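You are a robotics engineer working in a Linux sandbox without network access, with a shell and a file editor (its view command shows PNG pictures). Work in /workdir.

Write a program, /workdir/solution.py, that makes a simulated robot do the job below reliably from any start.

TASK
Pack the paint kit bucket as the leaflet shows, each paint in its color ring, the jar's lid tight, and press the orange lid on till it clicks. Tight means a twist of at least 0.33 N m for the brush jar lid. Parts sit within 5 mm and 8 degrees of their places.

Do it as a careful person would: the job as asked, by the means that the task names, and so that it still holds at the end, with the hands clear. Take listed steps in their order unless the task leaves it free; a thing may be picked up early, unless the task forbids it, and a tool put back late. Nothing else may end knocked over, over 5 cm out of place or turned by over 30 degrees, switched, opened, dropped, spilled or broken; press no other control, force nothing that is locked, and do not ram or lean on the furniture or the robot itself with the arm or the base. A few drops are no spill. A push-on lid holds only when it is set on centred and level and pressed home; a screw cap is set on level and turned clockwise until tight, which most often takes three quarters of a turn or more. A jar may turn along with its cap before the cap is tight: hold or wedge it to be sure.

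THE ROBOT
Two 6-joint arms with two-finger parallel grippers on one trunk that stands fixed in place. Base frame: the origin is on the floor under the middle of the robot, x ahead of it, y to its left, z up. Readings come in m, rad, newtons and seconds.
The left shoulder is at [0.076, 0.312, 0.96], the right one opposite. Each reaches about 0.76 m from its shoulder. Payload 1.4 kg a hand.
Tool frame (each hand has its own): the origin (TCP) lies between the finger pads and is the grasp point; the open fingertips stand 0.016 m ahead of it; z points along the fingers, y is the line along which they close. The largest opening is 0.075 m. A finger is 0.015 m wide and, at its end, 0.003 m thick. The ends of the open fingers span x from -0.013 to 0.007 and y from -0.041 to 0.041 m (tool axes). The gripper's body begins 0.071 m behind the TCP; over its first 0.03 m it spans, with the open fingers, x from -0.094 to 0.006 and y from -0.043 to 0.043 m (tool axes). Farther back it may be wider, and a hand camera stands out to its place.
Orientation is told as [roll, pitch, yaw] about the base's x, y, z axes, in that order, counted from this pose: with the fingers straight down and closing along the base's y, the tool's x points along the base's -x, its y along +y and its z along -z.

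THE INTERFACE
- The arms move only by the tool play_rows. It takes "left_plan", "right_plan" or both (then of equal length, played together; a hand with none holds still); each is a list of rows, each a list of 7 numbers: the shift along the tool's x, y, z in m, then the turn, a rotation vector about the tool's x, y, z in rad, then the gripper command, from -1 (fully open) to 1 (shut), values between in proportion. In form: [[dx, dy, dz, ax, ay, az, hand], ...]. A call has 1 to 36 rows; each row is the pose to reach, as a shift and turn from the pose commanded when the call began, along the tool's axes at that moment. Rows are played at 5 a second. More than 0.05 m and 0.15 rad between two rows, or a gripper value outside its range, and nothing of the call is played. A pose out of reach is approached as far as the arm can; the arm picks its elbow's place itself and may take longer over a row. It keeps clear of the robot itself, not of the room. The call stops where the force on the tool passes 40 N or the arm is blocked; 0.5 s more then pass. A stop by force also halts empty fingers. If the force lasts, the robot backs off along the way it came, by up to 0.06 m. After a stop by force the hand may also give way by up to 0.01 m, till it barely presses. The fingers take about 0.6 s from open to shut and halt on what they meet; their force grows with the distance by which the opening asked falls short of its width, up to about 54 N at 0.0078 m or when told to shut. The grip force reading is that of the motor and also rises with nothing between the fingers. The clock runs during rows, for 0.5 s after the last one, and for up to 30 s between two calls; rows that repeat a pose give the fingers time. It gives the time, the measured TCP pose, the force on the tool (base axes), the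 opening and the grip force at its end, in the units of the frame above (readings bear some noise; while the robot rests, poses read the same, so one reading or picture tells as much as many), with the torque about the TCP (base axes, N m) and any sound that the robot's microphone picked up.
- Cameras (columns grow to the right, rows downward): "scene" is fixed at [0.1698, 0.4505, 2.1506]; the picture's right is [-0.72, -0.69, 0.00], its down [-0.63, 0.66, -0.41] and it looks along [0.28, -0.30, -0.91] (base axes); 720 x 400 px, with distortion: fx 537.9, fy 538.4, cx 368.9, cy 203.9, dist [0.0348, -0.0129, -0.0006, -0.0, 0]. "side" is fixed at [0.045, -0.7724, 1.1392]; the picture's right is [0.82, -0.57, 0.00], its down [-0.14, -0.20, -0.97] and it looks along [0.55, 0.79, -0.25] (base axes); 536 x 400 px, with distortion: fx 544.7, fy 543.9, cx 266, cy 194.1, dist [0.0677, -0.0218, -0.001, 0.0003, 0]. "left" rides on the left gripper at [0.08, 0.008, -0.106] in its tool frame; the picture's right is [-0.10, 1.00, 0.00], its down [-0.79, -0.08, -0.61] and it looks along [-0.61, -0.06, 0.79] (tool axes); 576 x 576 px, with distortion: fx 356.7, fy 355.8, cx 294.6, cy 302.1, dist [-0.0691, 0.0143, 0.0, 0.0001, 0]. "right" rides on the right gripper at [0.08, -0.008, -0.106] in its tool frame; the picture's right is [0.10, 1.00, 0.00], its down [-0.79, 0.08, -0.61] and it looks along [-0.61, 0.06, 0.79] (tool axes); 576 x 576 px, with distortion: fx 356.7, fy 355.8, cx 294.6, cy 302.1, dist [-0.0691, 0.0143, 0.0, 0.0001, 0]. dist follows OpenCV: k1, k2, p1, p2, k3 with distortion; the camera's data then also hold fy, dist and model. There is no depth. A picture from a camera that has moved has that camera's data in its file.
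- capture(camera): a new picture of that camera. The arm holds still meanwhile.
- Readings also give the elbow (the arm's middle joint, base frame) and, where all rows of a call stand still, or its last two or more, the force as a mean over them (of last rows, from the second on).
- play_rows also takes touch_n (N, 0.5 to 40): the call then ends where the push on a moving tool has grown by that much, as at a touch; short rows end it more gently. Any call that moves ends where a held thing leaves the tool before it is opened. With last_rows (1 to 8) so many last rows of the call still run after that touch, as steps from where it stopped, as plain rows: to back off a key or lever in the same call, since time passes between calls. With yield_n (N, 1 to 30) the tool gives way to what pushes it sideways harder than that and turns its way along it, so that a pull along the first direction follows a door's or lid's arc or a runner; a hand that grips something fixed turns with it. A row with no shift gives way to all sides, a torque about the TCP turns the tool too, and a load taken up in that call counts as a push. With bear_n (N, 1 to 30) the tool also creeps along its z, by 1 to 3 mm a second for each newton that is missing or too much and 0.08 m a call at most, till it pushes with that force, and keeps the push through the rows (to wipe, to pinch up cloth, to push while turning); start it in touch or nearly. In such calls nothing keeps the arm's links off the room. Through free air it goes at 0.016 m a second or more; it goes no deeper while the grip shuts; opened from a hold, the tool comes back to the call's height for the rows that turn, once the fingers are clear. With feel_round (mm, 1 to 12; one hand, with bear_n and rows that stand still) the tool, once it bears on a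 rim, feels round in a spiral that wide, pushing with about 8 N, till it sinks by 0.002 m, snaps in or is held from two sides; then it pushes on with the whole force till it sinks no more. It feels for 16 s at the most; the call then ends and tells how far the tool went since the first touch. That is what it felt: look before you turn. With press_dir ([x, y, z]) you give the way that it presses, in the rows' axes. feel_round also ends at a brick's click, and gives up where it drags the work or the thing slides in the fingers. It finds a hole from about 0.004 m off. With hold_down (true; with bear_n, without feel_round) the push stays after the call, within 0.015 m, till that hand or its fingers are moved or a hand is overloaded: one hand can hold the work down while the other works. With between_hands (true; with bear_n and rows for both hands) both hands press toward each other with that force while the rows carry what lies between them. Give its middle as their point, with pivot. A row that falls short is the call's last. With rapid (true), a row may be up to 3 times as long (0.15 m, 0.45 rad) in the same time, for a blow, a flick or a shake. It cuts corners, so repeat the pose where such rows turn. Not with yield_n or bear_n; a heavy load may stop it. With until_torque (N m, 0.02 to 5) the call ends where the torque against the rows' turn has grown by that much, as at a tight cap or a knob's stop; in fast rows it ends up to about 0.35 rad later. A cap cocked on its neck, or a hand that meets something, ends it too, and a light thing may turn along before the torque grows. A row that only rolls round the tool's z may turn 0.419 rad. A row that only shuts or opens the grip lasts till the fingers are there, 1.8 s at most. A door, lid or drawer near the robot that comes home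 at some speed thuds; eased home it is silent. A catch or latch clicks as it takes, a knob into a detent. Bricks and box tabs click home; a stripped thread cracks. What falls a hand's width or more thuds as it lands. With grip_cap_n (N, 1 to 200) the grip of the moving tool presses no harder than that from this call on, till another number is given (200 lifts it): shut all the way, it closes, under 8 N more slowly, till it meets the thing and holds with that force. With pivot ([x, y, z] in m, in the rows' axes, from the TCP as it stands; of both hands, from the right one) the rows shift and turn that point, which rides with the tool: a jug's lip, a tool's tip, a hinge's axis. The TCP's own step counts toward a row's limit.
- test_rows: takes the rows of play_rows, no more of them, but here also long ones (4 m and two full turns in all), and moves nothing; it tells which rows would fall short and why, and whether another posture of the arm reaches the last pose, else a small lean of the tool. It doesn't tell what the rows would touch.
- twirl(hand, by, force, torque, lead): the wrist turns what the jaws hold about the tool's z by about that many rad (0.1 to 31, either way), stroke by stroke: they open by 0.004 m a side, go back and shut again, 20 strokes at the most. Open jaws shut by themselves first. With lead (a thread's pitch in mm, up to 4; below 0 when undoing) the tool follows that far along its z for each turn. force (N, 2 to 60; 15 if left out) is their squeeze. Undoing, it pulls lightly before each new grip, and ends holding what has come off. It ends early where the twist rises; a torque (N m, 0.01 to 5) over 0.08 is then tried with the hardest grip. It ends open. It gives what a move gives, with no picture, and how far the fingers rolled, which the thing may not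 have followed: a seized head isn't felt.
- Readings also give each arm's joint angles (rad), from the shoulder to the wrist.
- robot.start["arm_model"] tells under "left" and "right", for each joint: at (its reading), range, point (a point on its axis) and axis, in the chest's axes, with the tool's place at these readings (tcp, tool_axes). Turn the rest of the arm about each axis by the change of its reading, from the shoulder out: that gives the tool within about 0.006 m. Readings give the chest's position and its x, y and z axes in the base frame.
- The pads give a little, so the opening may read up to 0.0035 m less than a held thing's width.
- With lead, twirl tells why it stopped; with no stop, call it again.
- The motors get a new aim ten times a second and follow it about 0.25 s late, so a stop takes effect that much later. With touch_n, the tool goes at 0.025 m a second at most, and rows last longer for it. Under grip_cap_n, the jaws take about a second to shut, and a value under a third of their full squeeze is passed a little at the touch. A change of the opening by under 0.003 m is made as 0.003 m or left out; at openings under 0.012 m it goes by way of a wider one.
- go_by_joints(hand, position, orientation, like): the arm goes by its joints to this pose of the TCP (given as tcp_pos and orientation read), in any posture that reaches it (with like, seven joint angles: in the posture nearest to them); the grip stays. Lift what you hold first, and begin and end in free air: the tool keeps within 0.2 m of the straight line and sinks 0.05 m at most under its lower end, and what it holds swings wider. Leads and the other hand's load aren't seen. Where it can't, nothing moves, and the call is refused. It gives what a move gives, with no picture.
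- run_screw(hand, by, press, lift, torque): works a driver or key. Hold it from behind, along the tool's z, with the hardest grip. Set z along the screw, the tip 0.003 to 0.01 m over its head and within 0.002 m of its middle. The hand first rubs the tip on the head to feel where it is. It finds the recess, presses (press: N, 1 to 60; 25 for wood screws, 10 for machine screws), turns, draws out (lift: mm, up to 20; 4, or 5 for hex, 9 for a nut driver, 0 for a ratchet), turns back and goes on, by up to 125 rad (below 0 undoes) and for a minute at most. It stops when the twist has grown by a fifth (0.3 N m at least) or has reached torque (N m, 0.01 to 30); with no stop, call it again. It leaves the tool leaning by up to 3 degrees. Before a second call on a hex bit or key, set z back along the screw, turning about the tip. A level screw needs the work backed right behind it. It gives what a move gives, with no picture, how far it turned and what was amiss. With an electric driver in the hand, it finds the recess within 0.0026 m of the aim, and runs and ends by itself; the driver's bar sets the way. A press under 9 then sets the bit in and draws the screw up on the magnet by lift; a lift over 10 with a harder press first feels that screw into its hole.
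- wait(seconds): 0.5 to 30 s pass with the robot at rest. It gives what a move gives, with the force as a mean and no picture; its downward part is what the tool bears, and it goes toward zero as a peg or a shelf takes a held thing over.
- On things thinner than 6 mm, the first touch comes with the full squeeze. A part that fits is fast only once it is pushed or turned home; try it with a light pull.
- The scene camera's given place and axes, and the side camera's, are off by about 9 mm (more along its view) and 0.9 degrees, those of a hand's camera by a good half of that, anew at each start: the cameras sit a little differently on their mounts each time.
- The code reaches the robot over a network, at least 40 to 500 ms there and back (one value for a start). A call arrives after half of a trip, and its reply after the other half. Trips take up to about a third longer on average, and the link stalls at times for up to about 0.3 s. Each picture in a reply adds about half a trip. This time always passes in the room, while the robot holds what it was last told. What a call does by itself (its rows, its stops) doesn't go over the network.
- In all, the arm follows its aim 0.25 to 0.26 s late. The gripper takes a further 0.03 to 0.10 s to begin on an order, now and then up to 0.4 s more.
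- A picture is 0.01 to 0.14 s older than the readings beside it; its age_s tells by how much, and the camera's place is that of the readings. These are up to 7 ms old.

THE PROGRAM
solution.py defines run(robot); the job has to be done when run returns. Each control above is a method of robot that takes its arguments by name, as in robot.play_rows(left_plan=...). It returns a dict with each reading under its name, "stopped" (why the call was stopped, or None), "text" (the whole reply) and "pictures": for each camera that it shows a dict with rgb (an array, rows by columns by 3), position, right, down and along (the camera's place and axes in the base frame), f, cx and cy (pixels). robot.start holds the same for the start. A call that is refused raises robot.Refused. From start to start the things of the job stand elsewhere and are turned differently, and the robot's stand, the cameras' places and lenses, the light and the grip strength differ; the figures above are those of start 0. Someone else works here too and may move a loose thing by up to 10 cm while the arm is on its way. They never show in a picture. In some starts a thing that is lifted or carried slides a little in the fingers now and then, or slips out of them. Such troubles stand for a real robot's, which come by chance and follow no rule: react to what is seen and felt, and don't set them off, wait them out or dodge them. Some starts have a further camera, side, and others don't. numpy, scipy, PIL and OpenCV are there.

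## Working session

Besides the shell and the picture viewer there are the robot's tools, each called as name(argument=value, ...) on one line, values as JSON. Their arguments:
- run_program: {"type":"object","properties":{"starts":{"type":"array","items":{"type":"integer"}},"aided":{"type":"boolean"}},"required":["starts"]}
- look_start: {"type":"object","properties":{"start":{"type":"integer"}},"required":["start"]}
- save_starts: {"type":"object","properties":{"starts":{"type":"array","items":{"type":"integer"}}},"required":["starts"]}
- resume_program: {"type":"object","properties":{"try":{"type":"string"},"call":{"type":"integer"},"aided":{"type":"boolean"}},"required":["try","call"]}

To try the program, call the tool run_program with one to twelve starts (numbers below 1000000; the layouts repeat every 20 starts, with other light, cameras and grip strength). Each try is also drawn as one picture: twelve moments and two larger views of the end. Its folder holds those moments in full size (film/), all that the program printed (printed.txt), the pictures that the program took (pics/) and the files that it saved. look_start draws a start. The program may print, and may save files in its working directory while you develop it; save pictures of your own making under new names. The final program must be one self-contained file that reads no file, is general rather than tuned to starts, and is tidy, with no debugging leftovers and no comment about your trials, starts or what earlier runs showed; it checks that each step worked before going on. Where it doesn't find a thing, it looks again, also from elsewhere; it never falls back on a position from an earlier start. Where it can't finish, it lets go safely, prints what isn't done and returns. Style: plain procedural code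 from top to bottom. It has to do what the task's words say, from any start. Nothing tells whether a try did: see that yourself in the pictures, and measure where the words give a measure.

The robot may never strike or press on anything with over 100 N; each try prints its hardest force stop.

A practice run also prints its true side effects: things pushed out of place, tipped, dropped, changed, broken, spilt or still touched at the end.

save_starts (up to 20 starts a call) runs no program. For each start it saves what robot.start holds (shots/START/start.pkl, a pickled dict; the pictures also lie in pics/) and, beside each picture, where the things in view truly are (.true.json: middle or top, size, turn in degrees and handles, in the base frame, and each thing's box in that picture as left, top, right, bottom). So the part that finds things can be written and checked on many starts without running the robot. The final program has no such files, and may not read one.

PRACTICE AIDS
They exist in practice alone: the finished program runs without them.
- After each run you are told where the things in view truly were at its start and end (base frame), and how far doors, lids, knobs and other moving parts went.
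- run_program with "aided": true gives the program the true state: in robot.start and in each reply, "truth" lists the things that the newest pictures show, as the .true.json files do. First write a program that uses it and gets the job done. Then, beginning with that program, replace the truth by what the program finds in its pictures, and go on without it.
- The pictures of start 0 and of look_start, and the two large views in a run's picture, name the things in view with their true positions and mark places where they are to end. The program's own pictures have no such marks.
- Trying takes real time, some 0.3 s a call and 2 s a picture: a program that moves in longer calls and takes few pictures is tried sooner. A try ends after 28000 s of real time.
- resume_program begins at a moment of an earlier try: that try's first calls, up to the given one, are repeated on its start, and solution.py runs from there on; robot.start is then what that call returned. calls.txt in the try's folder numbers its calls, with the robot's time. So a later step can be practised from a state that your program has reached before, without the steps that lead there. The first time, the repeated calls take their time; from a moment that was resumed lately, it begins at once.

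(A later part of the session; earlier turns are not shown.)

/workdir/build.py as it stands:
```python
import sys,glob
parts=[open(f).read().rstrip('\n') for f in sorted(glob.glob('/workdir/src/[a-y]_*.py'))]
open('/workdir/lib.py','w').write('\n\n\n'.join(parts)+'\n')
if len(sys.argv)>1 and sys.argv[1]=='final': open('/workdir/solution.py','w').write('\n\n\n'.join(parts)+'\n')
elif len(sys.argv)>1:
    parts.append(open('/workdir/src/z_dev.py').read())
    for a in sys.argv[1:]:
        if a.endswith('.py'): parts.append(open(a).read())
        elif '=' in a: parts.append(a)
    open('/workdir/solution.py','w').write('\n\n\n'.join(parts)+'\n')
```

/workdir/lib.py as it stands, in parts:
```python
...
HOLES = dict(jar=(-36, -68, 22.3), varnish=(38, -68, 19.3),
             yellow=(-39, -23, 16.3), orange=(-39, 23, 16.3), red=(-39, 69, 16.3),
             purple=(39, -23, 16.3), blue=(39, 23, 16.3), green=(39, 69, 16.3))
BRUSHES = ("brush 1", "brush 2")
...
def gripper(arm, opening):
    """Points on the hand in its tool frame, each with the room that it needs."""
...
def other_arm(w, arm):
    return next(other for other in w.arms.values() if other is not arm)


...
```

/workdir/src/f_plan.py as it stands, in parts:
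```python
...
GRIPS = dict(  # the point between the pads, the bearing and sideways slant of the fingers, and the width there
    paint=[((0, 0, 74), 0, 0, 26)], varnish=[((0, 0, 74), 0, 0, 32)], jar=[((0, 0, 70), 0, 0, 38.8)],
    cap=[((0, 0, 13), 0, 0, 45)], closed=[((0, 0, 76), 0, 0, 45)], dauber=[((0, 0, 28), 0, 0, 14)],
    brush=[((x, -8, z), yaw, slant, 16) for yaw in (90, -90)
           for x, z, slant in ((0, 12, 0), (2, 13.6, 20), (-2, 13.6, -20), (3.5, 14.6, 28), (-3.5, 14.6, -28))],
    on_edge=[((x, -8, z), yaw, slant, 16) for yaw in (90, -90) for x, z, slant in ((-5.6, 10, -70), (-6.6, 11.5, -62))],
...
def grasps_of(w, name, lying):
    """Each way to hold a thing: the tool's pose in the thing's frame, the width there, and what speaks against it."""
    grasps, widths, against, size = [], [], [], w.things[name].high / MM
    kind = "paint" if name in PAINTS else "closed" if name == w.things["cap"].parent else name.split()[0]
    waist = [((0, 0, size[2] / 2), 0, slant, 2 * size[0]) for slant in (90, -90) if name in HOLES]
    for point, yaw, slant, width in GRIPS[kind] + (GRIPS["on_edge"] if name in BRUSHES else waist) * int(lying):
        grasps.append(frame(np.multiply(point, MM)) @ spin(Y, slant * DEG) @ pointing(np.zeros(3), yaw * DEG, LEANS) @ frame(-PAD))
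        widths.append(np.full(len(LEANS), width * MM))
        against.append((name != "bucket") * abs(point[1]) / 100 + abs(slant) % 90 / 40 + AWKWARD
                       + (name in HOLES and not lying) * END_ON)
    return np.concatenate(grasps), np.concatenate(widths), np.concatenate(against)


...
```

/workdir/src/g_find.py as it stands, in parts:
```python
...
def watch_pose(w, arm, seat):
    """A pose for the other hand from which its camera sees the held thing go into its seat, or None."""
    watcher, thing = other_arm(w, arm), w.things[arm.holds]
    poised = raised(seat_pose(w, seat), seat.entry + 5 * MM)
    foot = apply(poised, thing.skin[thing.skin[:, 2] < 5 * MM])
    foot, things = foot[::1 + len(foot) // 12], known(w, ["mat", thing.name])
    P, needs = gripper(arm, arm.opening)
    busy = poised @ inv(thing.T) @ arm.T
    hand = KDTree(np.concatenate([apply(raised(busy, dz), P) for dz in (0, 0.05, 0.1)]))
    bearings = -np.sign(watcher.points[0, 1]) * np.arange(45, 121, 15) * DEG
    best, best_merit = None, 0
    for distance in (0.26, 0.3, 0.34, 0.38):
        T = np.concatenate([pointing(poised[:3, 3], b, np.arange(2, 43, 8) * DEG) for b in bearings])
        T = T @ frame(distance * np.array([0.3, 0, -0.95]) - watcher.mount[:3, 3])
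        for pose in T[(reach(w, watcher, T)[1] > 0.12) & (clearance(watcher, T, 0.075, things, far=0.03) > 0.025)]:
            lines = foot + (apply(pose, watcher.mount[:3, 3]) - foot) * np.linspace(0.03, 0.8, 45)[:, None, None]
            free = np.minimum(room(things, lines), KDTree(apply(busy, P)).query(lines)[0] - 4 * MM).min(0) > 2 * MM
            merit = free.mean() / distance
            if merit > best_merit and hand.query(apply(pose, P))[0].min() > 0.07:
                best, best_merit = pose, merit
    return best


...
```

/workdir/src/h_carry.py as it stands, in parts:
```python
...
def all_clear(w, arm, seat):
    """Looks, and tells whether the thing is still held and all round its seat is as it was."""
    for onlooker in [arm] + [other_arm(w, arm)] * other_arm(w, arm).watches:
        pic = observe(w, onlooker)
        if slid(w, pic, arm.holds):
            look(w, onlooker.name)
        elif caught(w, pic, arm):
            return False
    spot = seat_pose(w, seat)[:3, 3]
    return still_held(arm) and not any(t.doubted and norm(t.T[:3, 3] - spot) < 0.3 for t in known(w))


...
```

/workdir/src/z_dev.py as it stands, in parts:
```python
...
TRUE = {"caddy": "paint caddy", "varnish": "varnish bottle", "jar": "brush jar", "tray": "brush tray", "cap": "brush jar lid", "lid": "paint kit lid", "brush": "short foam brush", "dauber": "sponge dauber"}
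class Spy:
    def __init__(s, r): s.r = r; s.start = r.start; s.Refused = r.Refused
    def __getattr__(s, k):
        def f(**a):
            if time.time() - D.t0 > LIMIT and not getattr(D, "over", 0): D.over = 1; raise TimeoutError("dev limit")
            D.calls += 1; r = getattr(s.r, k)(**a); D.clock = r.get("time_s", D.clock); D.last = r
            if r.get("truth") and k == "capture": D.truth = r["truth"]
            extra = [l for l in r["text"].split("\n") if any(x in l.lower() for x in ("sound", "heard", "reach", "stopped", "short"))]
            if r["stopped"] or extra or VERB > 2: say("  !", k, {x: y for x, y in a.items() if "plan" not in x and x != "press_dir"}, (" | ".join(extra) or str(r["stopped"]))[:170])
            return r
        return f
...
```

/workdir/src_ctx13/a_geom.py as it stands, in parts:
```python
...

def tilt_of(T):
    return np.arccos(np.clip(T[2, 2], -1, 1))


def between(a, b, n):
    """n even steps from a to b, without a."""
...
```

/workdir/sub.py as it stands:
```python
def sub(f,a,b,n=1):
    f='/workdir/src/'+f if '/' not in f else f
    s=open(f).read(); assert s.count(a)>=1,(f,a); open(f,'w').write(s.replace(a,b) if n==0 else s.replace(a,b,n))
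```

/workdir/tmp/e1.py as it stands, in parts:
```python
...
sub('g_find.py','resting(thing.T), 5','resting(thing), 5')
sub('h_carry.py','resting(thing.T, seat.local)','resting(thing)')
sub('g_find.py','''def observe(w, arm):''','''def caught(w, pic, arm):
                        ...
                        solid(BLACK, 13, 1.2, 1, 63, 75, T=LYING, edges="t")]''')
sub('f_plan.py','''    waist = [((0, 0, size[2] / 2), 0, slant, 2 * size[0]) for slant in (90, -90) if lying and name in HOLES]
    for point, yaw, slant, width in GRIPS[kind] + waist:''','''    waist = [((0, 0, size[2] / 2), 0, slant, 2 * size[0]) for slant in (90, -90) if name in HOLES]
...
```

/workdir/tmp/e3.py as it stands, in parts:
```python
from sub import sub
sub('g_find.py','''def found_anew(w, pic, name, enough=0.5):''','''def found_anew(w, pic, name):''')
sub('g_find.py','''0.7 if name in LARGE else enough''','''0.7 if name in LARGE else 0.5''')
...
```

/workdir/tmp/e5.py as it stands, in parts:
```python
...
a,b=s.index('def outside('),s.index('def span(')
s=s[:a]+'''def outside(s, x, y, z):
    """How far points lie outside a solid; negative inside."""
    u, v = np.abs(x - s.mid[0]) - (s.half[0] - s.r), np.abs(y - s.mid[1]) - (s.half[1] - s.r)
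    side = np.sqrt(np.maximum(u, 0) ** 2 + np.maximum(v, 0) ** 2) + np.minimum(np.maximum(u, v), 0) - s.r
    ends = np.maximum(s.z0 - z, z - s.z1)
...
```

```bash
cd /workdir; cat runs/055_*/dbg/log.txt | grep -v twist | cut -c1-130 | head -70
```

```text
[216] == STEP 16 pack cap real 276
[216] take cap at [ 589.2 -428.5    0. ] right merit 3.6 lean 10 bearing 105
[220]   look 53 r all 0.83 low: | cap 0.83/41 err [ 6.4 -6.5 -3.6] tilt 0.0/0
[224]   look 54 r all 0.77 low: | cap 0.85/47 err [ 6.5 -6.6 -3.5] tilt 0.0/0
[229]   shut 43.6
[229] take -> True
[229] set cap w 43.6 on jar [425.4 -95.8  74.2]
[234]   look 55 r all 0.76 low: | cap 0.71/35 err [1.2 0.7 0.2] rel tilt 9.4/9
[235]   look 56 l all 0.79 low: | cap 0.96/10 err [1.  0.4 0.8] rel tilt 9.4/9
[237]   look 57 r all 0.79 low: | cap 0.57/35 err [0.3 0.3 0.6] rel tilt 1.4/2
[238]   look 58 l all 0.76 low: | cap 0.94/17 err [0.4 0.4 0.6] rel tilt 1.5/2
[242]   look 59 r all 0.76 low: | cap 0.57/35 err [0.7 0.8 0.8] rel tilt 1.5/2
[243]   look 60 l all 0.75 low: | cap 0.65/17 err [0.7 0.8 0.8] rel tilt 1.5/2
[247]   look 61 r all 0.76 low: | cap 0.56/36 err [0.5 0.4 1.2] rel tilt 0.6/2
[248]   look 62 l all 0.76 low: | cap 0.89/18 err [0.6 1.6 0. ] rel tilt 0.7/2
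[252]   look 63 r all 0.79 low: | cap 0.54/35 err [1.3 0.8 0.2] rel tilt 1.3/2
[253]   look 64 l all 0.74 low: | cap 0.69/16 err [1.2 0.5 0.6] rel tilt 1.2/2
[257]   look 65 r all 0.61 low:caddy0.2/114 | cap 0.54/35 err [-0.4 -0.4  0.4] rel tilt 1.4/1
[257]   lower True from [0.2 0.5 0.8] to [-0.7 -0.2  1.4] q2 0.95 drop 0 Fz 0.4->1.4
[258] NOTE INJECT fail
[260]   look 66 r all 0.64 low:caddy0.2/112 | cap 0.58/36 err [-0.4 -0.4  0.6] rel tilt 1.5/1
[260]   lower True from [  1.6   1.7 -16.7] to [-0.6 -0.2  1.6] q2 0.96 drop 0 Fz 2.2->2.2
[261] NOTE INJECT fail
[264]   look 67 r all 0.68 low: | cap 0.74/35 err [ 0.2 -0.1 16.8] rel tilt 1.6/1
[265]   look 68 l all 0.71 low:jar0.2/40 | cap 0.44/18 err [ 1.   0.2 17.6] rel tilt 1.6/1
[265] NOTE caught
[267] set_down -> False
[267] set jar w 43.6 on caddy [424.5 -94.3   7.3]
[272]   look 69 r all 0.81 low: | cap 0.54/35 err [-1.8 -0.3  1.6] rel tilt 12.5/13
[274]   look 70 r all 0.78 low: | cap 0.57/35 err [-1.3  0.2  1.1] rel tilt 1.9/2
[278]   look 71 r all 0.79 low: | cap 0.54/35 err [-1.6 -0.2  1.7] rel tilt 2.0/2
[282]   look 72 r all 0.77 low: | cap 0.57/35 err [-1.8  0.2  1.2] rel tilt 1.9/2
[285]   look 73 r all 0.80 low: | cap 0.46/35 err [-1.4  0.3  1.3] rel tilt 0.2/1
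[285]   lower True from [ 0.1  0.7 -0.4] to [-0.1 -0.6  6.7] q2 1.09 drop 12 Fz 0.3->2.3
[289]   look 74 r all 0.75 low: | cap 0.56/43 err [-0.1  1.4  0.1] rel tilt 0.8/0
[289] set_down -> True
[293]   look 75 r all 0.76 low: | cap 0.51/41 err [-0.   1.1  0.4] rel tilt 0.9/0
[296]   look 76 r all 0.73 low: | cap 0.48/48 err [-0.   0.7  0.5] rel tilt 0.7/0
[298]   shut 43.6
[303]   look 77 r all 0.76 low: | cap 0.51/47 err [-0.2  0.6  0.3] rel tilt 0.6/0
[306]   shut 43.8
[311]   look 78 r all 0.78 low: | cap 0.54/46 err [0.1 0.8 0.1] rel tilt 0.4/0
[314]   shut 43.8
[319]   look 79 r all 0.76 low: | cap 0.53/47 err [ 0.2  0.6 -0.1] rel tilt 0.3/0
[322]   shut 43.8
[322] screw_on -> True
[326]   look 80 l all 0.89 low: | cap 0.96/17 err [ 1.4 -0.   1.7] rel tilt 34.2/34
[330]   shut 40.0
[344]   look 81 r all 0.78 low: | cap 0.76/46 err [0.1 0.  2.1] rel tilt 33.7/33
[345]   shut 43.8
[345] regrip -> None
[359]   look 82 r all 0.77 low: | cap 0.76/45 err [ 0.5 -0.6  2.8] rel tilt 33.3/33
[361]   shut 43.8
[361] regrip -> None
[376] tighten -> True
[376] set jar w 43.8 on caddy [417.1 -93.6   7.7]
[379]   look 83 r all 0.82 low: | cap 0.47/34 err [-0.9 -0.   1.9] rel tilt 11.5/11
[381]   look 84 r all 0.76 low: | cap 0.54/35 err [-0.1  0.3  0.7] rel tilt 1.2/1
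[385]   look 85 r all 0.76 low: | cap 0.57/35 err [-0.5  0.6  1.2] rel tilt 1.1/1
[388]   lower False from [-0.2  1.  -2.2] to [-1.  -0.5 18.1] q2 1.12 drop 12 Fz -0.1->15.1
[391]   look 86 r all 0.79 low: | cap 0.54/35 err [0.  0.1 1.7] rel tilt 1.3/1
[395]   look 87 r all 0.76 low: | cap 0.57/35 err [-0.2 -0.4  1. ] rel tilt 1.1/2
[398]   look 88 r all 0.81 low: | cap 0.51/35 err [-0.1  0.5  1.5] rel tilt 1.6/1
[398]   lower True from [-0.   0.9 -0.1] to [-2.  -0.8  8.5] q2 1.12 drop 12 Fz -0.1->1.1
[402]   look 89 r all 0.82 low: | cap 0.52/42 err [0.3 1.1 1.3] rel tilt 0.6/0
[402] set_down -> True
[402] STOP 17
[402] END real 635
```

```bash
cd /workdir; for f in runs/0[345]*/dbg/log.txt; do python3 - $f <<'P'
import sys,re
L=open(sys.argv[1]).read().split('\n')
for i,l in enumerate(L):
    if 'LOST' in l and not any('INJECT' in x for x in L[max(0,i-4):i]): print(sys.argv[1][5:16],l[:70], '|', next((x[:60] for x in L[i::-1] if ' set ' in x),''))
P
done; for f in runs/0[345]*/dbg/log.txt; do grep -H "NOTE slid" $f | cut -c6-90; done | grep -v -E "052_start47|053|054" | head -30
```

```text
040_start13 [140] NOTE LOST bucket at [621.4   2.9  20.9] | [138] set bucket w 2.6 on None [455. -30.   0.]
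046_start20 [26] NOTE LOST brush 1 at [440.2 -14.2 140.4] | [25] set brush 1 w 14.5 on None [ 443.4 -431.6    0. ]
046_start20 [75] NOTE LOST brush 2 at [498.  -16.   96.6] | [74] set brush 2 w 14.3 on None [ 399.8 -261.7    0. ]
050_start41 [371] NOTE LOST varnish at [531.8 310.3 113. ] | [370] set varnish w 30.8 on caddy [498.5 -99.3   7.3]
050_start43 [609] NOTE LOST tray at [ 674.3 -295.8  196.9] | [608] set tray w 55.5 on bucket [450.8 -28.5  98.7]
052_start46 [239] NOTE LOST caddy at [ 484.7 -273.4  160.2] | [238] set caddy w 9.7 on bucket [456.9 -32.2   4. ]
052_start46 [252] NOTE LOST caddy at [ 480.9 -303.4  169. ] | [251] set caddy w 9.7 on bucket [456.8 -32.5   4. ]
052_start55 [23] NOTE LOST brush 1 at [ 459.3 -429.8   44.4] | [20] set brush 1 w 14.7 on None [ 456.9 -431.4    0. ]
052_start55 [720] NOTE LOST brush 1 at [ 461.4 -432.   178.7] | [719] set brush 1 w 14.3 on tray [503.5 -34.7 102.2]
053_start46 [43] NOTE LOST brush 1 at [ 464.5 -425.3    8.7] | [32] set brush 1 w 14.2 on None [ 466.3 -427.2    0. ]
050_start41/dbg/log.txt:[474] NOTE slid red by [ 1.2  2.1 -7.3]
050_start42/dbg/log.txt:[161] NOTE slid bucket by [ -0.5   0.  -17.3]
050_start44/dbg/log.txt:[253] NOTE slid cap by [-1.5 -2.3 -4.5]
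051_start29/dbg/log.txt:[339] NOTE slid blue by [ 3.1  3.2 -6.3]
052_start51/dbg/log.txt:[652] NOTE slid tray by [ 0.   0.  -3.8]
052_start54/dbg/log.txt:[183] NOTE slid bucket by [ 2.1 -0.  -7. ]
```

```bash
cd /workdir; python build.py final; python - <<'E'
import ast,re,collections
src=open('solution.py').read(); t=ast.parse(src)
names=collections.Counter(re.findall(r'[A-Za-z_]\w*',src))
for n in t.body:
    if isinstance(n,ast.FunctionDef):
        if names[n.name]<2: print('unused fn',n.name)
        stores={x.id for x in ast.walk(n) if isinstance(x,ast.Name) and isinstance(x.ctx,ast.Store)}|{a.arg for a in n.args.args}
        loads={x.id for x in ast.walk(n) if isinstance(x,ast.Name) and isinstance(x.ctx,ast.Load)}
        if stores-loads-{'_'}: print(n.name,stores-loads-{'_'})
    if isinstance(n,ast.Assign):
        for x in ast.walk(n.targets[0]):
            if isinstance(x,ast.Name) and names[x.id]<2: print('unused',x.id)
print(max(map(len,src.split('\n'))),len(src.split('\n')), sum(len(l)>132 for l in src.split('\n')))
print([l.strip() for l in src.split('\n') if '#' in l and '# ---' not in l])
E
grep -n -E "truth|open\(|pickle|print\(" solution.py
```

```text
unused fn tilt_of
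watch_pose {'needs'}
seat_for {'w'}
135 2073 3
['GRIPS = dict(  # the point between the pads, the bearing and sideways slant of the fingers, and the width there', 'locate(w, [name], [pic], thing.T[:2, 3], np.array([0.02, 0.02]))  # it half fits whichever side is up', 'TIPPING = 38 * DEG  # a brush that is let go with this roll falls flat']
1869:                print(f"the jar's lid is tight: {torque:.2f} N m")
2051:            print(f"trying again, as {trouble}")
2069:        print("the kit is packed and its lid has clicked")
2071:        print(f"stopped, as {trouble}; not done: {', '.join(todo)}")
```

```bash
cd /workdir; cat > tmp/e4.py <<'E'
from sub import sub
sub('a_geom.py','''def tilt_of(T):
    return np.arccos(np.clip(T[2, 2], -1, 1))


''','')
sub('z_dev.py','''class Spy:''','''def tilt_of(T): return np.arccos(np.clip(T[2, 2], -1, 1))
class Spy:''')
sub('g_find.py','''    P, needs = gripper(arm, arm.opening)
    busy =''','''    P = gripper(arm, arm.opening)[0]
    busy =''')
sub('h_carry.py','''    for onlooker in [arm] + [other_arm(w, arm)] * other_arm(w, arm).watches:
''','''    other = other_arm(w, arm)
    for onlooker in (arm, other) if other.watches else (arm,):
''')
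sub('f_plan.py','''    waist = [((0, 0, size[2] / 2), 0, slant, 2 * size[0]) for slant in (90, -90) if name in HOLES]
    for point, yaw, slant, width in GRIPS[kind] + (GRIPS["on_edge"] if name in BRUSHES else waist) * int(lying):''','''    waist = [((0, 0, size[2] / 2), 0, slant, 2 * size[0]) for slant in (90, -90) if name in HOLES]
    sideways = GRIPS["on_edge"] if name in BRUSHES else waist
    for point, yaw, slant, width in GRIPS[kind] + (sideways if lying else []):''')
E
./r tmp/e4.py; python build.py final; awk 'length>132{print FILENAME": "FNR": "$0}' src/[a-y]*.py
```

```text
src/d_sight.py: 7:                  for xs, half, zs in (((-90, 10), 62, (-70, -100)), ((-90, 10), 45, (-100, -260)), ((0, 100), 28, (-90, -150)))]) * MM
src/d_sight.py: 159:     score = peak * np.maximum(like, 0.7 * shaded) * size ** 2 / (size ** 2 + wanted ** 2) * (sample(pic.clear, line[:, 1:-1]) > 0.99)
src/f_plan.py: 106:     merit = np.concatenate([merits(w, arm, part[None] @ grasps[:, None], widths[:, None] + seat.spare, things, seat.entry - dz + 0.008)
```

run_program(starts=[57,58,59,60,61,62,63,64,65,66,67,68])

```text
start 57: the program ran to its end; ended at 2011 s after 871 calls; force stops 1, the hardest at 40 N; side effects: none; picture: runs/056_start57/film.png
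truly, at the start (base frame, m): paint caddy middle [0.505, -0.29, 0.791], turned -90.0 degrees; travel paint middle [0.455, 0.253, 0.79], turned -16.0 degrees; travel paint middle [0.525, 0.385, 0.79], turned 95.0 degrees; travel paint middle [0.455, 0.385, 0.79], turned -90.0 degrees; travel paint middle [0.525, 0.253, 0.79], turned 169.0 degrees; travel paint middle [0.455, 0.187, 0.79], turned 21.0 degrees; travel paint middle [0.455, 0.319, 0.79], turned -53.0 degrees; varnish bottle middle [0.525, 0.319, 0.79], turned -10.0 degrees; brush jar middle [0.525, 0.187, 0.787], turned -90.0 degrees; brush tray middle [0.68, -0.295, 0.766], turned -90.0 degrees; short foam brush middle [0.445, -0.01, 0.757], turned -90.0 degrees; sponge dauber middle [0.45, -0.14, 0.764], turned -90.0 degrees; short foam brush middle [0.5, -0.01, 0.757], turned -90.0 degrees; sponge dauber middle [0.515, -0.14, 0.764], turned -90.0 degrees; brush jar lid middle [0.455, 0.13, 0.757], turned -90.0 degrees; paint kit lid middle [0.665, 0.285, 0.768], turned -90.0 degrees
truly, at the end (base frame, m): paint caddy middle [0.454, -0.026, 0.795], turned -90.0 degrees; travel paint middle [0.414, 0.044, 0.798], turned -105.0 degrees; travel paint middle [0.414, -0.002, 0.798], turned -10.0 degrees; travel paint middle [0.414, -0.048, 0.798], turned 161.0 degrees; travel paint middle [0.492, 0.043, 0.798], turned -178.0 degrees; travel paint middle [0.492, -0.004, 0.798], turned -6.0 degrees; travel paint middle [0.491, -0.049, 0.798], turned -101.0 degrees; varnish bottle middle [0.491, -0.095, 0.798], turned -50.0 degrees; brush jar middle [0.418, -0.094, 0.795], turned -161.0 degrees; brush tray middle [0.454, -0.027, 0.864], turned -89.0 degrees; short foam brush middle [0.5, -0.028,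 0.859], turned -89.0 degrees; sponge dauber middle [0.453, 0.041, 0.866], turned -100.0 degrees; short foam brush middle [0.408, -0.03, 0.859], turned -90.0 degrees; sponge dauber middle [0.453, -0.093, 0.866], turned -132.0 degrees; brush jar lid middle [0.418, -0.094, 0.829], turned 131.0 degrees; paint kit lid middle [0.455, -0.026, 0.893], turned -89.0 degrees
the jar's lid is tight: 0.62 N m
trying again, as the dauber 1 could not be brought to its place
the kit is packed and its lid has clicked

start 58: the program ran to its end; ended at 1852 s after 874 calls; force stops 0; side effects: none; picture: runs/056_start58/film.png
truly, at the start (base frame, m): paint caddy middle [0.505, -0.29, 0.791], turned -90.0 degrees; travel paint middle [0.455, 0.253, 0.79], turned -16.0 degrees; travel paint middle [0.525, 0.385, 0.79], turned 95.0 degrees; travel paint middle [0.455, 0.385, 0.79], turned -90.0 degrees; travel paint middle [0.525, 0.253, 0.79], turned 169.0 degrees; travel paint middle [0.455, 0.187, 0.79], turned 21.0 degrees; travel paint middle [0.455, 0.319, 0.79], turned -53.0 degrees; varnish bottle middle [0.525, 0.319, 0.79], turned -10.0 degrees; brush jar middle [0.525, 0.187, 0.787], turned -90.0 degrees; brush tray middle [0.68, -0.295, 0.766], turned -90.0 degrees; short foam brush middle [0.445, -0.01, 0.757], turned -90.0 degrees; sponge dauber middle [0.45, -0.14, 0.764], turned -90.0 degrees; short foam brush middle [0.5, -0.01, 0.757], turned -90.0 degrees; sponge dauber middle [0.515, -0.14, 0.764], turned -90.0 degrees; brush jar lid middle [0.455, 0.13, 0.757], turned -90.0 degrees; paint kit lid middle [0.665, 0.285, 0.768], turned -90.0 degrees
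truly, at the end (base frame, m): paint caddy middle [0.452, -0.027, 0.795], turned -91.0 degrees; travel paint middle [0.414, 0.044, 0.798], turned -58.0 degrees; travel paint middle [0.412, -0.002, 0.798], turned -162.0 degrees; travel paint middle [0.412, -0.047, 0.798], turned 166.0 degrees; travel paint middle [0.492, 0.042, 0.798], turned -55.0 degrees; travel paint middle [0.49, -0.005, 0.798], turned -13.0 degrees; travel paint middle [0.489, -0.05, 0.798], turned -102.0 degrees; varnish bottle middle [0.487, -0.095, 0.798], turned -58.0 degrees; brush jar middle [0.413, -0.095, 0.795], turned -130.0 degrees; brush tray middle [0.452, -0.028, 0.864], turned -91.0 degrees; short foam brush middle [0.404, -0.029, 0.859], turned -91.0 degrees; sponge dauber middle [0.448, -0.094, 0.866], turned -91.0 degrees; short foam brush middle [0.497, -0.03, 0.859], turned -91.0 degrees; sponge dauber middle [0.453, 0.04, 0.866], turned 179.0 degrees; brush jar lid middle [0.413, -0.095, 0.829], turned -132.0 degrees; paint kit lid middle [0.452, -0.028, 0.893], turned -91.0 degrees
the jar's lid is tight: 0.62 N m
the kit is packed and its lid has clicked

start 59: the program ran to its end; ended at 1853 s after 905 calls; force stops 0; side effects: none; picture: runs/056_start59/film.png
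truly, at the start (base frame, m): paint caddy middle [0.505, -0.29, 0.791], turned -90.0 degrees; travel paint middle [0.455, 0.253, 0.79], turned -16.0 degrees; travel paint middle [0.525, 0.385, 0.79], turned 95.0 degrees; travel paint middle [0.455, 0.385, 0.79], turned -90.0 degrees; travel paint middle [0.525, 0.253, 0.79], turned 169.0 degrees; travel paint middle [0.455, 0.187, 0.79], turned 21.0 degrees; travel paint middle [0.455, 0.319, 0.79], turned -53.0 degrees; varnish bottle middle [0.525, 0.319, 0.79], turned -10.0 degrees; brush jar middle [0.525, 0.187, 0.787], turned -90.0 degrees; brush tray middle [0.68, -0.295, 0.766], turned -90.0 degrees; short foam brush middle [0.445, -0.01, 0.757], turned -90.0 degrees; sponge dauber middle [0.45, -0.14, 0.764], turned -90.0 degrees; short foam brush middle [0.5, -0.01, 0.757], turned -90.0 degrees; sponge dauber middle [0.515, -0.14, 0.764], turned -90.0 degrees; brush jar lid middle [0.455, 0.13, 0.757], turned -90.0 degrees; paint kit lid middle [0.665, 0.285, 0.768], turned -90.0 degrees
truly, at the end (base frame, m): paint caddy middle [0.452, -0.027, 0.795], turned -93.0 degrees; travel paint middle [0.415, 0.045, 0.798], turned -64.0 degrees; travel paint middle [0.413, -0.002, 0.798], turned -166.0 degrees; travel paint middle [0.413, -0.047, 0.798], turned 166.0 degrees; travel paint middle [0.493, 0.04, 0.798], turned 179.0 degrees; travel paint middle [0.492, -0.006, 0.798], turned -8.0 degrees; travel paint middle [0.489, -0.051, 0.798], turned -97.0 degrees; varnish bottle middle [0.486, -0.096, 0.798], turned -57.0 degrees; brush jar middle [0.413, -0.094, 0.795], turned -172.0 degrees; brush tray middle [0.452, -0.027, 0.864], turned -92.0 degrees; short foam brush middle [0.406, -0.027, 0.859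], turned -93.0 degrees; sponge dauber middle [0.456, 0.041, 0.866], turned 86.0 degrees; short foam brush middle [0.497, -0.031, 0.859], turned -93.0 degrees; sponge dauber middle [0.449, -0.093, 0.866], turned -48.0 degrees; brush jar lid middle [0.413, -0.094, 0.829], turned 16.0 degrees; paint kit lid middle [0.453, -0.028, 0.893], turned -92.0 degrees
the jar's lid is tight: 0.63 N m
the kit is packed and its lid has clicked

start 60: the program ran to its end; ended at 1850 s after 868 calls; force stops 0; side effects: none; picture: runs/056_start60/film.png
truly, at the start (base frame, m): paint caddy middle [0.505, -0.29, 0.791], turned -90.0 degrees; travel paint middle [0.455, 0.253, 0.79], turned -16.0 degrees; travel paint middle [0.525, 0.385, 0.79], turned 95.0 degrees; travel paint middle [0.455, 0.385, 0.79], turned -90.0 degrees; travel paint middle [0.525, 0.253, 0.79], turned 169.0 degrees; travel paint middle [0.455, 0.187, 0.79], turned 21.0 degrees; travel paint middle [0.455, 0.319, 0.79], turned -53.0 degrees; varnish bottle middle [0.525, 0.319, 0.79], turned -10.0 degrees; brush jar middle [0.525, 0.187, 0.787], turned -90.0 degrees; brush tray middle [0.68, -0.295, 0.766], turned -90.0 degrees; short foam brush middle [0.445, -0.01, 0.757], turned -90.0 degrees; sponge dauber middle [0.45, -0.14, 0.764], turned -90.0 degrees; short foam brush middle [0.5, -0.01, 0.757], turned -90.0 degrees; sponge dauber middle [0.515, -0.14, 0.764], turned -90.0 degrees; brush jar lid middle [0.455, 0.13, 0.757], turned -90.0 degrees; paint kit lid middle [0.665, 0.285, 0.768], turned -90.0 degrees
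truly, at the end (base frame, m): paint caddy middle [0.444, -0.035, 0.795], turned -97.0 degrees; travel paint middle [0.412, 0.04, 0.798], turned -111.0 degrees; travel paint middle [0.407, -0.006, 0.798], turned 27.0 degrees; travel paint middle [0.402, -0.052, 0.798], turned 159.0 degrees; travel paint middle [0.49, 0.028, 0.798], turned 168.0 degrees; travel paint middle [0.484, -0.016, 0.798], turned -16.0 degrees; travel paint middle [0.479, -0.061, 0.798], turned -101.0 degrees; varnish bottle middle [0.472, -0.106, 0.798], turned -57.0 degrees; brush jar middle [0.399, -0.099, 0.795], turned -171.0 degrees; brush tray middle [0.443, -0.034, 0.864], turned -97.0 degrees; short foam brush middle [0.396, -0.031, 0.859], turned -96.0 degrees; sponge dauber middle [0.434, -0.099, 0.866], turned -103.0 degrees; short foam brush middle [0.488, -0.041, 0.859], turned -96.0 degrees; sponge dauber middle [0.449, 0.03, 0.866], turned 86.0 degrees; brush jar lid middle [0.399, -0.099, 0.828], turned 151.0 degrees; paint kit lid middle [0.443, -0.034, 0.893], turned -97.0 degrees
the jar's lid is tight: 0.61 N m
the kit is packed and its lid has clicked

start 61: the program ran to its end; ended at 1953 s after 869 calls; force stops 0; side effects: none; picture: runs/056_start61/film.png
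truly, at the start (base frame, m): paint caddy middle [0.505, -0.29, 0.791], turned -90.0 degrees; travel paint middle [0.455, 0.253, 0.79], turned -16.0 degrees; travel paint middle [0.525, 0.385, 0.79], turned 95.0 degrees; travel paint middle [0.455, 0.385, 0.79], turned -90.0 degrees; travel paint middle [0.525, 0.253, 0.79], turned 169.0 degrees; travel paint middle [0.455, 0.187, 0.79], turned 21.0 degrees; travel paint middle [0.455, 0.319, 0.79], turned -53.0 degrees; varnish bottle middle [0.525, 0.319, 0.79], turned -10.0 degrees; brush jar middle [0.525, 0.187, 0.787], turned -90.0 degrees; brush tray middle [0.68, -0.295, 0.766], turned -90.0 degrees; short foam brush middle [0.445, -0.01, 0.757], turned -90.0 degrees; sponge dauber middle [0.45, -0.14, 0.764], turned -90.0 degrees; short foam brush middle [0.5, -0.01, 0.757], turned -90.0 degrees; sponge dauber middle [0.515, -0.14, 0.764], turned -90.0 degrees; brush jar lid middle [0.455, 0.13, 0.757], turned -90.0 degrees; paint kit lid middle [0.665, 0.285, 0.768], turned -90.0 degrees
truly, at the end (base frame, m): paint caddy middle [0.456, -0.02, 0.795], turned -91.0 degrees; travel paint middle [0.417, 0.048, 0.798], turned -10.0 degrees; travel paint middle [0.416, 0.004, 0.798], turned -13.0 degrees; travel paint middle [0.416, -0.042, 0.798], turned 167.0 degrees; travel paint middle [0.495, 0.048, 0.798], turned -177.0 degrees; travel paint middle [0.495, 0.003, 0.798], turned -10.0 degrees; travel paint middle [0.494, -0.043, 0.798], turned -93.0 degrees; varnish bottle middle [0.492, -0.088, 0.798], turned -57.0 degrees; brush jar middle [0.418, -0.088, 0.795], turned -161.0 degrees; brush tray middle [0.456, -0.02, 0.864], turned -90.0 degrees; short foam brush middle [0.41, -0.022, 0.859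], turned -90.0 degrees; sponge dauber middle [0.455, -0.087, 0.866], turned -92.0 degrees; short foam brush middle [0.5, -0.021, 0.859], turned -90.0 degrees; sponge dauber middle [0.455, 0.048, 0.866], turned 119.0 degrees; brush jar lid middle [0.418, -0.088, 0.829], turned 150.0 degrees; paint kit lid middle [0.457, -0.02, 0.893], turned -90.0 degrees
the jar's lid is tight: 0.61 N m
the kit is packed and its lid has clicked

start 62: the program ran to its end; ended at 1665 s after 833 calls; force stops 0; side effects: none; picture: runs/056_start62/film.png
truly, at the start (base frame, m): paint caddy middle [0.505, -0.29, 0.791], turned -90.0 degrees; travel paint middle [0.455, 0.253, 0.79], turned -16.0 degrees; travel paint middle [0.525, 0.385, 0.79], turned 95.0 degrees; travel paint middle [0.455, 0.385, 0.79], turned -90.0 degrees; travel paint middle [0.525, 0.253, 0.79], turned 169.0 degrees; travel paint middle [0.455, 0.187, 0.79], turned 21.0 degrees; travel paint middle [0.455, 0.319, 0.79], turned -53.0 degrees; varnish bottle middle [0.525, 0.319, 0.79], turned -10.0 degrees; brush jar middle [0.525, 0.187, 0.787], turned -90.0 degrees; brush tray middle [0.68, -0.295, 0.766], turned -90.0 degrees; short foam brush middle [0.445, -0.01, 0.757], turned -90.0 degrees; sponge dauber middle [0.45, -0.14, 0.764], turned -90.0 degrees; short foam brush middle [0.5, -0.01, 0.757], turned -90.0 degrees; sponge dauber middle [0.515, -0.14, 0.764], turned -90.0 degrees; brush jar lid middle [0.455, 0.13, 0.757], turned -90.0 degrees; paint kit lid middle [0.665, 0.285, 0.768], turned -90.0 degrees
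truly, at the end (base frame, m): paint caddy middle [0.433, -0.029, 0.795], turned -99.0 degrees; travel paint middle [0.404, 0.046, 0.798], turned -66.0 degrees; travel paint middle [0.397, -0.001, 0.798], turned -148.0 degrees; travel paint middle [0.391, -0.045, 0.798], turned 162.0 degrees; travel paint middle [0.482, 0.035, 0.798], turned -65.0 degrees; travel paint middle [0.475, -0.011, 0.798], turned -18.0 degrees; travel paint middle [0.467, -0.057, 0.798], turned -108.0 degrees; varnish bottle middle [0.459, -0.103, 0.798], turned -65.0 degrees; brush jar middle [0.386, -0.092, 0.795], turned 138.0 degrees; brush tray middle [0.433, -0.03, 0.864], turned -99.0 degrees; short foam brush middle [0.477, -0.039, 0.859], turned -99.0 degrees; sponge dauber middle [0.42, -0.095, 0.866], turned -89.0 degrees; short foam brush middle [0.386, -0.024, 0.859], turned -99.0 degrees; sponge dauber middle [0.442, 0.034, 0.866], turned 144.0 degrees; brush jar lid middle [0.386, -0.092, 0.828], turned -77.0 degrees; paint kit lid middle [0.433, -0.03, 0.893], turned -98.0 degrees
the jar's lid is tight: 0.62 N m
the kit is packed and its lid has clicked

start 63: the program ran to its end; ended at 1648 s after 789 calls; force stops 0; side effects: none; picture: runs/056_start63/film.png
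truly, at the start (base frame, m): paint caddy middle [0.505, -0.29, 0.791], turned -90.0 degrees; travel paint middle [0.455, 0.253, 0.79], turned -16.0 degrees; travel paint middle [0.525, 0.385, 0.79], turned 95.0 degrees; travel paint middle [0.455, 0.385, 0.79], turned -90.0 degrees; travel paint middle [0.525, 0.253, 0.79], turned 169.0 degrees; travel paint middle [0.455, 0.187, 0.79], turned 21.0 degrees; travel paint middle [0.455, 0.319, 0.79], turned -53.0 degrees; varnish bottle middle [0.525, 0.319, 0.79], turned -10.0 degrees; brush jar middle [0.525, 0.187, 0.787], turned -90.0 degrees; brush tray middle [0.68, -0.295, 0.766], turned -90.0 degrees; short foam brush middle [0.445, -0.01, 0.757], turned -90.0 degrees; sponge dauber middle [0.45, -0.14, 0.764], turned -90.0 degrees; short foam brush middle [0.5, -0.01, 0.757], turned -90.0 degrees; sponge dauber middle [0.515, -0.14, 0.764], turned -90.0 degrees; brush jar lid middle [0.455, 0.13, 0.757], turned -90.0 degrees; paint kit lid middle [0.665, 0.285, 0.768], turned -90.0 degrees
truly, at the end (base frame, m): paint caddy middle [0.461, -0.022, 0.795], turned -91.0 degrees; travel paint middle [0.423, 0.048, 0.798], turned 0.0 degrees; travel paint middle [0.422, 0.003, 0.798], turned -12.0 degrees; travel paint middle [0.422, -0.044, 0.798], turned 162.0 degrees; travel paint middle [0.5, 0.046, 0.798], turned -178.0 degrees; travel paint middle [0.5, 0.0, 0.798], turned -13.0 degrees; travel paint middle [0.498, -0.046, 0.798], turned -103.0 degrees; varnish bottle middle [0.497, -0.091, 0.798], turned -53.0 degrees; brush jar middle [0.423, -0.09, 0.795], turned 176.0 degrees; brush tray middle [0.461, -0.023, 0.864], turned -92.0 degrees; short foam brush middle [0.507, -0.026, 0.859], turned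 -91.0 degrees; sponge dauber middle [0.457, -0.09, 0.866], turned -93.0 degrees; short foam brush middle [0.414, -0.024, 0.859], turned -91.0 degrees; sponge dauber middle [0.462, 0.045, 0.866], turned 116.0 degrees; brush jar lid middle [0.423, -0.09, 0.828], turned 162.0 degrees; paint kit lid middle [0.461, -0.023, 0.893], turned -92.0 degrees
the jar's lid is tight: 0.92 N m
the kit is packed and its lid has clicked

start 64: the program ran to its end; ended at 1706 s after 842 calls; force stops 0; side effects: none; picture: runs/056_start64/film.png
truly, at the start (base frame, m): paint caddy middle [0.505, -0.29, 0.791], turned -90.0 degrees; travel paint middle [0.455, 0.253, 0.79], turned -16.0 degrees; travel paint middle [0.525, 0.385, 0.79], turned 95.0 degrees; travel paint middle [0.455, 0.385, 0.79], turned -90.0 degrees; travel paint middle [0.525, 0.253, 0.79], turned 169.0 degrees; travel paint middle [0.455, 0.187, 0.79], turned 21.0 degrees; travel paint middle [0.455, 0.319, 0.79], turned -53.0 degrees; varnish bottle middle [0.525, 0.319, 0.79], turned -10.0 degrees; brush jar middle [0.525, 0.187, 0.787], turned -90.0 degrees; brush tray middle [0.68, -0.295, 0.766], turned -90.0 degrees; short foam brush middle [0.445, -0.01, 0.757], turned -90.0 degrees; sponge dauber middle [0.45, -0.14, 0.764], turned -90.0 degrees; short foam brush middle [0.5, -0.01, 0.757], turned -90.0 degrees; sponge dauber middle [0.515, -0.14, 0.764], turned -90.0 degrees; brush jar lid middle [0.455, 0.13, 0.757], turned -90.0 degrees; paint kit lid middle [0.665, 0.285, 0.768], turned -90.0 degrees
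truly, at the end (base frame, m): paint caddy middle [0.458, -0.025, 0.795], turned -89.0 degrees; travel paint middle [0.417, 0.044, 0.798], turned -102.0 degrees; travel paint middle [0.418, -0.002, 0.798], turned -9.0 degrees; travel paint middle [0.419, -0.048, 0.798], turned 161.0 degrees; travel paint middle [0.495, 0.044, 0.798], turned -176.0 degrees; travel paint middle [0.497, -0.001, 0.798], turned -7.0 degrees; travel paint middle [0.497, -0.047, 0.798], turned -92.0 degrees; varnish bottle middle [0.497, -0.093, 0.798], turned -92.0 degrees; brush jar middle [0.423, -0.094, 0.795], turned 177.0 degrees; brush tray middle [0.457, -0.025, 0.864], turned -89.0 degrees; short foam brush middle [0.504, -0.026, 0.859], turned -89.0 degrees; sponge dauber middle [0.459, -0.092, 0.866], turned 76.0 degrees; short foam brush middle [0.411, -0.028, 0.859], turned -89.0 degrees; sponge dauber middle [0.456, 0.041, 0.866], turned 147.0 degrees; brush jar lid middle [0.423, -0.094, 0.828], turned 169.0 degrees; paint kit lid middle [0.458, -0.026, 0.893], turned -89.0 degrees
the jar's lid is tight: 0.63 N m
the kit is packed and its lid has clicked

start 65: the program ran to its end; ended at 2145 s after 906 calls; force stops 0; side effects: none; picture: runs/056_start65/film.png
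truly, at the start (base frame, m): paint caddy middle [0.505, -0.29, 0.791], turned -90.0 degrees; travel paint middle [0.455, 0.253, 0.79], turned -16.0 degrees; travel paint middle [0.525, 0.385, 0.79], turned 95.0 degrees; travel paint middle [0.455, 0.385, 0.79], turned -90.0 degrees; travel paint middle [0.525, 0.253, 0.79], turned 169.0 degrees; travel paint middle [0.455, 0.187, 0.79], turned 21.0 degrees; travel paint middle [0.455, 0.319, 0.79], turned -53.0 degrees; varnish bottle middle [0.525, 0.319, 0.79], turned -10.0 degrees; brush jar middle [0.525, 0.187, 0.787], turned -90.0 degrees; brush tray middle [0.68, -0.295, 0.766], turned -90.0 degrees; short foam brush middle [0.445, -0.01, 0.757], turned -90.0 degrees; sponge dauber middle [0.45, -0.14, 0.764], turned -90.0 degrees; short foam brush middle [0.5, -0.01, 0.757], turned -90.0 degrees; sponge dauber middle [0.515, -0.14, 0.764], turned -90.0 degrees; brush jar lid middle [0.455, 0.13, 0.757], turned -90.0 degrees; paint kit lid middle [0.665, 0.285, 0.768], turned -90.0 degrees
truly, at the end (base frame, m): paint caddy middle [0.461, -0.034, 0.795], turned -90.0 degrees; travel paint middle [0.423, 0.036, 0.798], turned -125.0 degrees; travel paint middle [0.421, -0.01, 0.798], turned -10.0 degrees; travel paint middle [0.422, -0.056, 0.798], turned -177.0 degrees; travel paint middle [0.499, 0.036, 0.798], turned 170.0 degrees; travel paint middle [0.499, -0.011, 0.798], turned -9.0 degrees; travel paint middle [0.5, -0.057, 0.798], turned -117.0 degrees; varnish bottle middle [0.498, -0.103, 0.798], turned -72.0 degrees; brush jar middle [0.425, -0.103, 0.795], turned -166.0 degrees; brush tray middle [0.46, -0.034, 0.864], turned -90.0 degrees; short foam brush middle [0.505, -0.035, 0.859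], turned -90.0 degrees; sponge dauber middle [0.459, -0.1, 0.866], turned -87.0 degrees; short foam brush middle [0.413, -0.036, 0.859], turned -90.0 degrees; sponge dauber middle [0.459, 0.033, 0.866], turned -5.0 degrees; brush jar lid middle [0.425, -0.103, 0.828], turned 39.0 degrees; paint kit lid middle [0.461, -0.034, 0.893], turned -90.0 degrees
the jar's lid is tight: 0.61 N m
the kit is packed and its lid has clicked

start 66: the program ran to its end; ended at 270 s after 99 calls; force stops 0; side effects: none; picture: runs/056_start66/film.png
truly, at the start (base frame, m): paint caddy middle [0.505, -0.29, 0.791], turned -90.0 degrees; travel paint middle [0.455, 0.253, 0.79], turned -16.0 degrees; travel paint middle [0.525, 0.385, 0.79], turned 95.0 degrees; travel paint middle [0.455, 0.385, 0.79], turned -90.0 degrees; travel paint middle [0.525, 0.253, 0.79], turned 169.0 degrees; travel paint middle [0.455, 0.187, 0.79], turned 21.0 degrees; travel paint middle [0.455, 0.319, 0.79], turned -53.0 degrees; varnish bottle middle [0.525, 0.319, 0.79], turned -10.0 degrees; brush jar middle [0.525, 0.187, 0.787], turned -90.0 degrees; brush tray middle [0.68, -0.295, 0.766], turned -90.0 degrees; short foam brush middle [0.445, -0.01, 0.757], turned -90.0 degrees; sponge dauber middle [0.45, -0.14, 0.764], turned -90.0 degrees; short foam brush middle [0.5, -0.01, 0.757], turned -90.0 degrees; sponge dauber middle [0.515, -0.14, 0.764], turned -90.0 degrees; brush jar lid middle [0.455, 0.13, 0.757], turned -90.0 degrees; paint kit lid middle [0.665, 0.285, 0.768], turned -90.0 degrees
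truly, at the end (base frame, m): paint caddy middle [0.505, -0.29, 0.791], turned -90.0 degrees; travel paint middle [0.455, 0.253, 0.79], turned -16.0 degrees; travel paint middle [0.525, 0.385, 0.79], turned 95.0 degrees; travel paint middle [0.455, 0.385, 0.79], turned -90.0 degrees; travel paint middle [0.525, 0.253, 0.79], turned 169.0 degrees; travel paint middle [0.455, 0.187, 0.79], turned 21.0 degrees; travel paint middle [0.455, 0.319, 0.79], turned -53.0 degrees; varnish bottle middle [0.525, 0.319, 0.79], turned -10.0 degrees; brush jar middle [0.525, 0.187, 0.787], turned -90.0 degrees; brush tray middle [0.68, -0.295, 0.766], turned -90.0 degrees; short foam brush middle [0.414, -0.326, 0.757], turned -91.0 degrees; sponge dauber middle [0.45, -0.14, 0.764], turned -90.0 degrees; short foam brush middle [0.452, -0.431, 0.757], turned 180.0 degrees; sponge dauber middle [0.515, -0.14, 0.764], turned -90.0 degrees; brush jar lid middle [0.455, 0.13, 0.757], turned -90.0 degrees; paint kit lid middle [0.665, 0.285, 0.768], turned -90.0 degrees
trying again, as no way was found to bring the cap to its place
trying again, as no way was found to bring the cap to its place
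stopped, as no way was found to bring the cap to its place; not done: bucket, caddy, jar, cap, varnish, yellow, orange, red, purple, blue, green, tray, brush 1, brush 2, dauber 1, dauber 2, lid

start 67: the program ran to its end; ended at 1908 s after 811 calls; force stops 0; side effects: none; picture: runs/056_start67/film.png
truly, at the start (base frame, m): paint caddy middle [0.505, -0.29, 0.791], turned -90.0 degrees; travel paint middle [0.455, 0.253, 0.79], turned -16.0 degrees; travel paint middle [0.525, 0.385, 0.79], turned 95.0 degrees; travel paint middle [0.455, 0.385, 0.79], turned -90.0 degrees; travel paint middle [0.525, 0.253, 0.79], turned 169.0 degrees; travel paint middle [0.455, 0.187, 0.79], turned 21.0 degrees; travel paint middle [0.455, 0.319, 0.79], turned -53.0 degrees; varnish bottle middle [0.525, 0.319, 0.79], turned -10.0 degrees; brush jar middle [0.525, 0.187, 0.787], turned -90.0 degrees; brush tray middle [0.68, -0.295, 0.766], turned -90.0 degrees; short foam brush middle [0.445, -0.01, 0.757], turned -90.0 degrees; sponge dauber middle [0.45, -0.14, 0.764], turned -90.0 degrees; short foam brush middle [0.5, -0.01, 0.757], turned -90.0 degrees; sponge dauber middle [0.515, -0.14, 0.764], turned -90.0 degrees; brush jar lid middle [0.455, 0.13, 0.757], turned -90.0 degrees; paint kit lid middle [0.665, 0.285, 0.768], turned -90.0 degrees
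truly, at the end (base frame, m): paint caddy middle [0.457, -0.033, 0.795], turned -91.0 degrees; travel paint middle [0.42, 0.038, 0.798], turned 61.0 degrees; travel paint middle [0.419, -0.007, 0.798], turned -15.0 degrees; travel paint middle [0.417, -0.053, 0.798], turned 163.0 degrees; travel paint middle [0.498, -0.01, 0.798], turned -8.0 degrees; travel paint middle [0.495, -0.055, 0.798], turned -101.0 degrees; varnish bottle middle [0.493, -0.101, 0.798], turned -50.0 degrees; brush jar middle [0.419, -0.1, 0.795], turned -149.0 degrees; brush tray middle [0.456, -0.031, 0.864], turned -92.0 degrees; short foam brush middle [0.409, -0.031, 0.859], turned -92.0 degrees; sponge dauber middle [0.452, -0.097, 0.866], turned -97.0 degrees; short foam brush middle [0.5, -0.033, 0.859], turned -91.0 degrees; sponge dauber middle [0.456, 0.035, 0.866], turned -24.0 degrees; brush jar lid middle [0.419, -0.1, 0.828], turned -39.0 degrees; paint kit lid middle [0.457, -0.031, 0.893], turned -92.0 degrees
the jar's lid is tight: 0.62 N m
the kit is packed and its lid has clicked

start 68: the program ran to its end; ended at 1861 s after 827 calls; force stops 0; side effects: none; picture: runs/056_start68/film.png
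truly, at the start (base frame, m): paint caddy middle [0.505, -0.29, 0.791], turned -90.0 degrees; travel paint middle [0.455, 0.253, 0.79], turned -16.0 degrees; travel paint middle [0.525, 0.385, 0.79], turned 95.0 degrees; travel paint middle [0.455, 0.385, 0.79], turned -90.0 degrees; travel paint middle [0.525, 0.253, 0.79], turned 169.0 degrees; travel paint middle [0.455, 0.187, 0.79], turned 21.0 degrees; travel paint middle [0.455, 0.319, 0.79], turned -53.0 degrees; varnish bottle middle [0.525, 0.319, 0.79], turned -10.0 degrees; brush jar middle [0.525, 0.187, 0.787], turned -90.0 degrees; brush tray middle [0.68, -0.295, 0.766], turned -90.0 degrees; short foam brush middle [0.445, -0.01, 0.757], turned -90.0 degrees; sponge dauber middle [0.45, -0.14, 0.764], turned -90.0 degrees; short foam brush middle [0.5, -0.01, 0.757], turned -90.0 degrees; sponge dauber middle [0.515, -0.14, 0.764], turned -90.0 degrees; brush jar lid middle [0.455, 0.13, 0.757], turned -90.0 degrees; paint kit lid middle [0.665, 0.285, 0.768], turned -90.0 degrees
truly, at the end (base frame, m): paint caddy middle [0.481, -0.032, 0.795], turned -92.0 degrees; travel paint middle [0.444, 0.038, 0.798], turned 59.0 degrees; travel paint middle [0.444, -0.007, 0.798], turned -10.0 degrees; travel paint middle [0.44, -0.054, 0.798], turned 66.0 degrees; travel paint middle [0.522, 0.035, 0.798], turned 168.0 degrees; travel paint middle [0.521, -0.011, 0.798], turned -35.0 degrees; travel paint middle [0.518, -0.056, 0.798], turned -97.0 degrees; varnish bottle middle [0.517, -0.102, 0.798], turned -68.0 degrees; brush jar middle [0.442, -0.1, 0.795], turned -141.0 degrees; brush tray middle [0.481, -0.03, 0.864], turned -93.0 degrees; short foam brush middle [0.527, -0.034, 0.859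], turned -93.0 degrees; sponge dauber middle [0.476, -0.096, 0.866], turned -126.0 degrees; short foam brush middle [0.434, -0.029, 0.859], turned -93.0 degrees; sponge dauber middle [0.483, 0.035, 0.866], turned 0.0 degrees; brush jar lid middle [0.442, -0.1, 0.829], turned -165.0 degrees; paint kit lid middle [0.481, -0.03, 0.893], turned -92.0 degrees
the jar's lid is tight: 0.66 N m
the kit is packed and its lid has clicked
```

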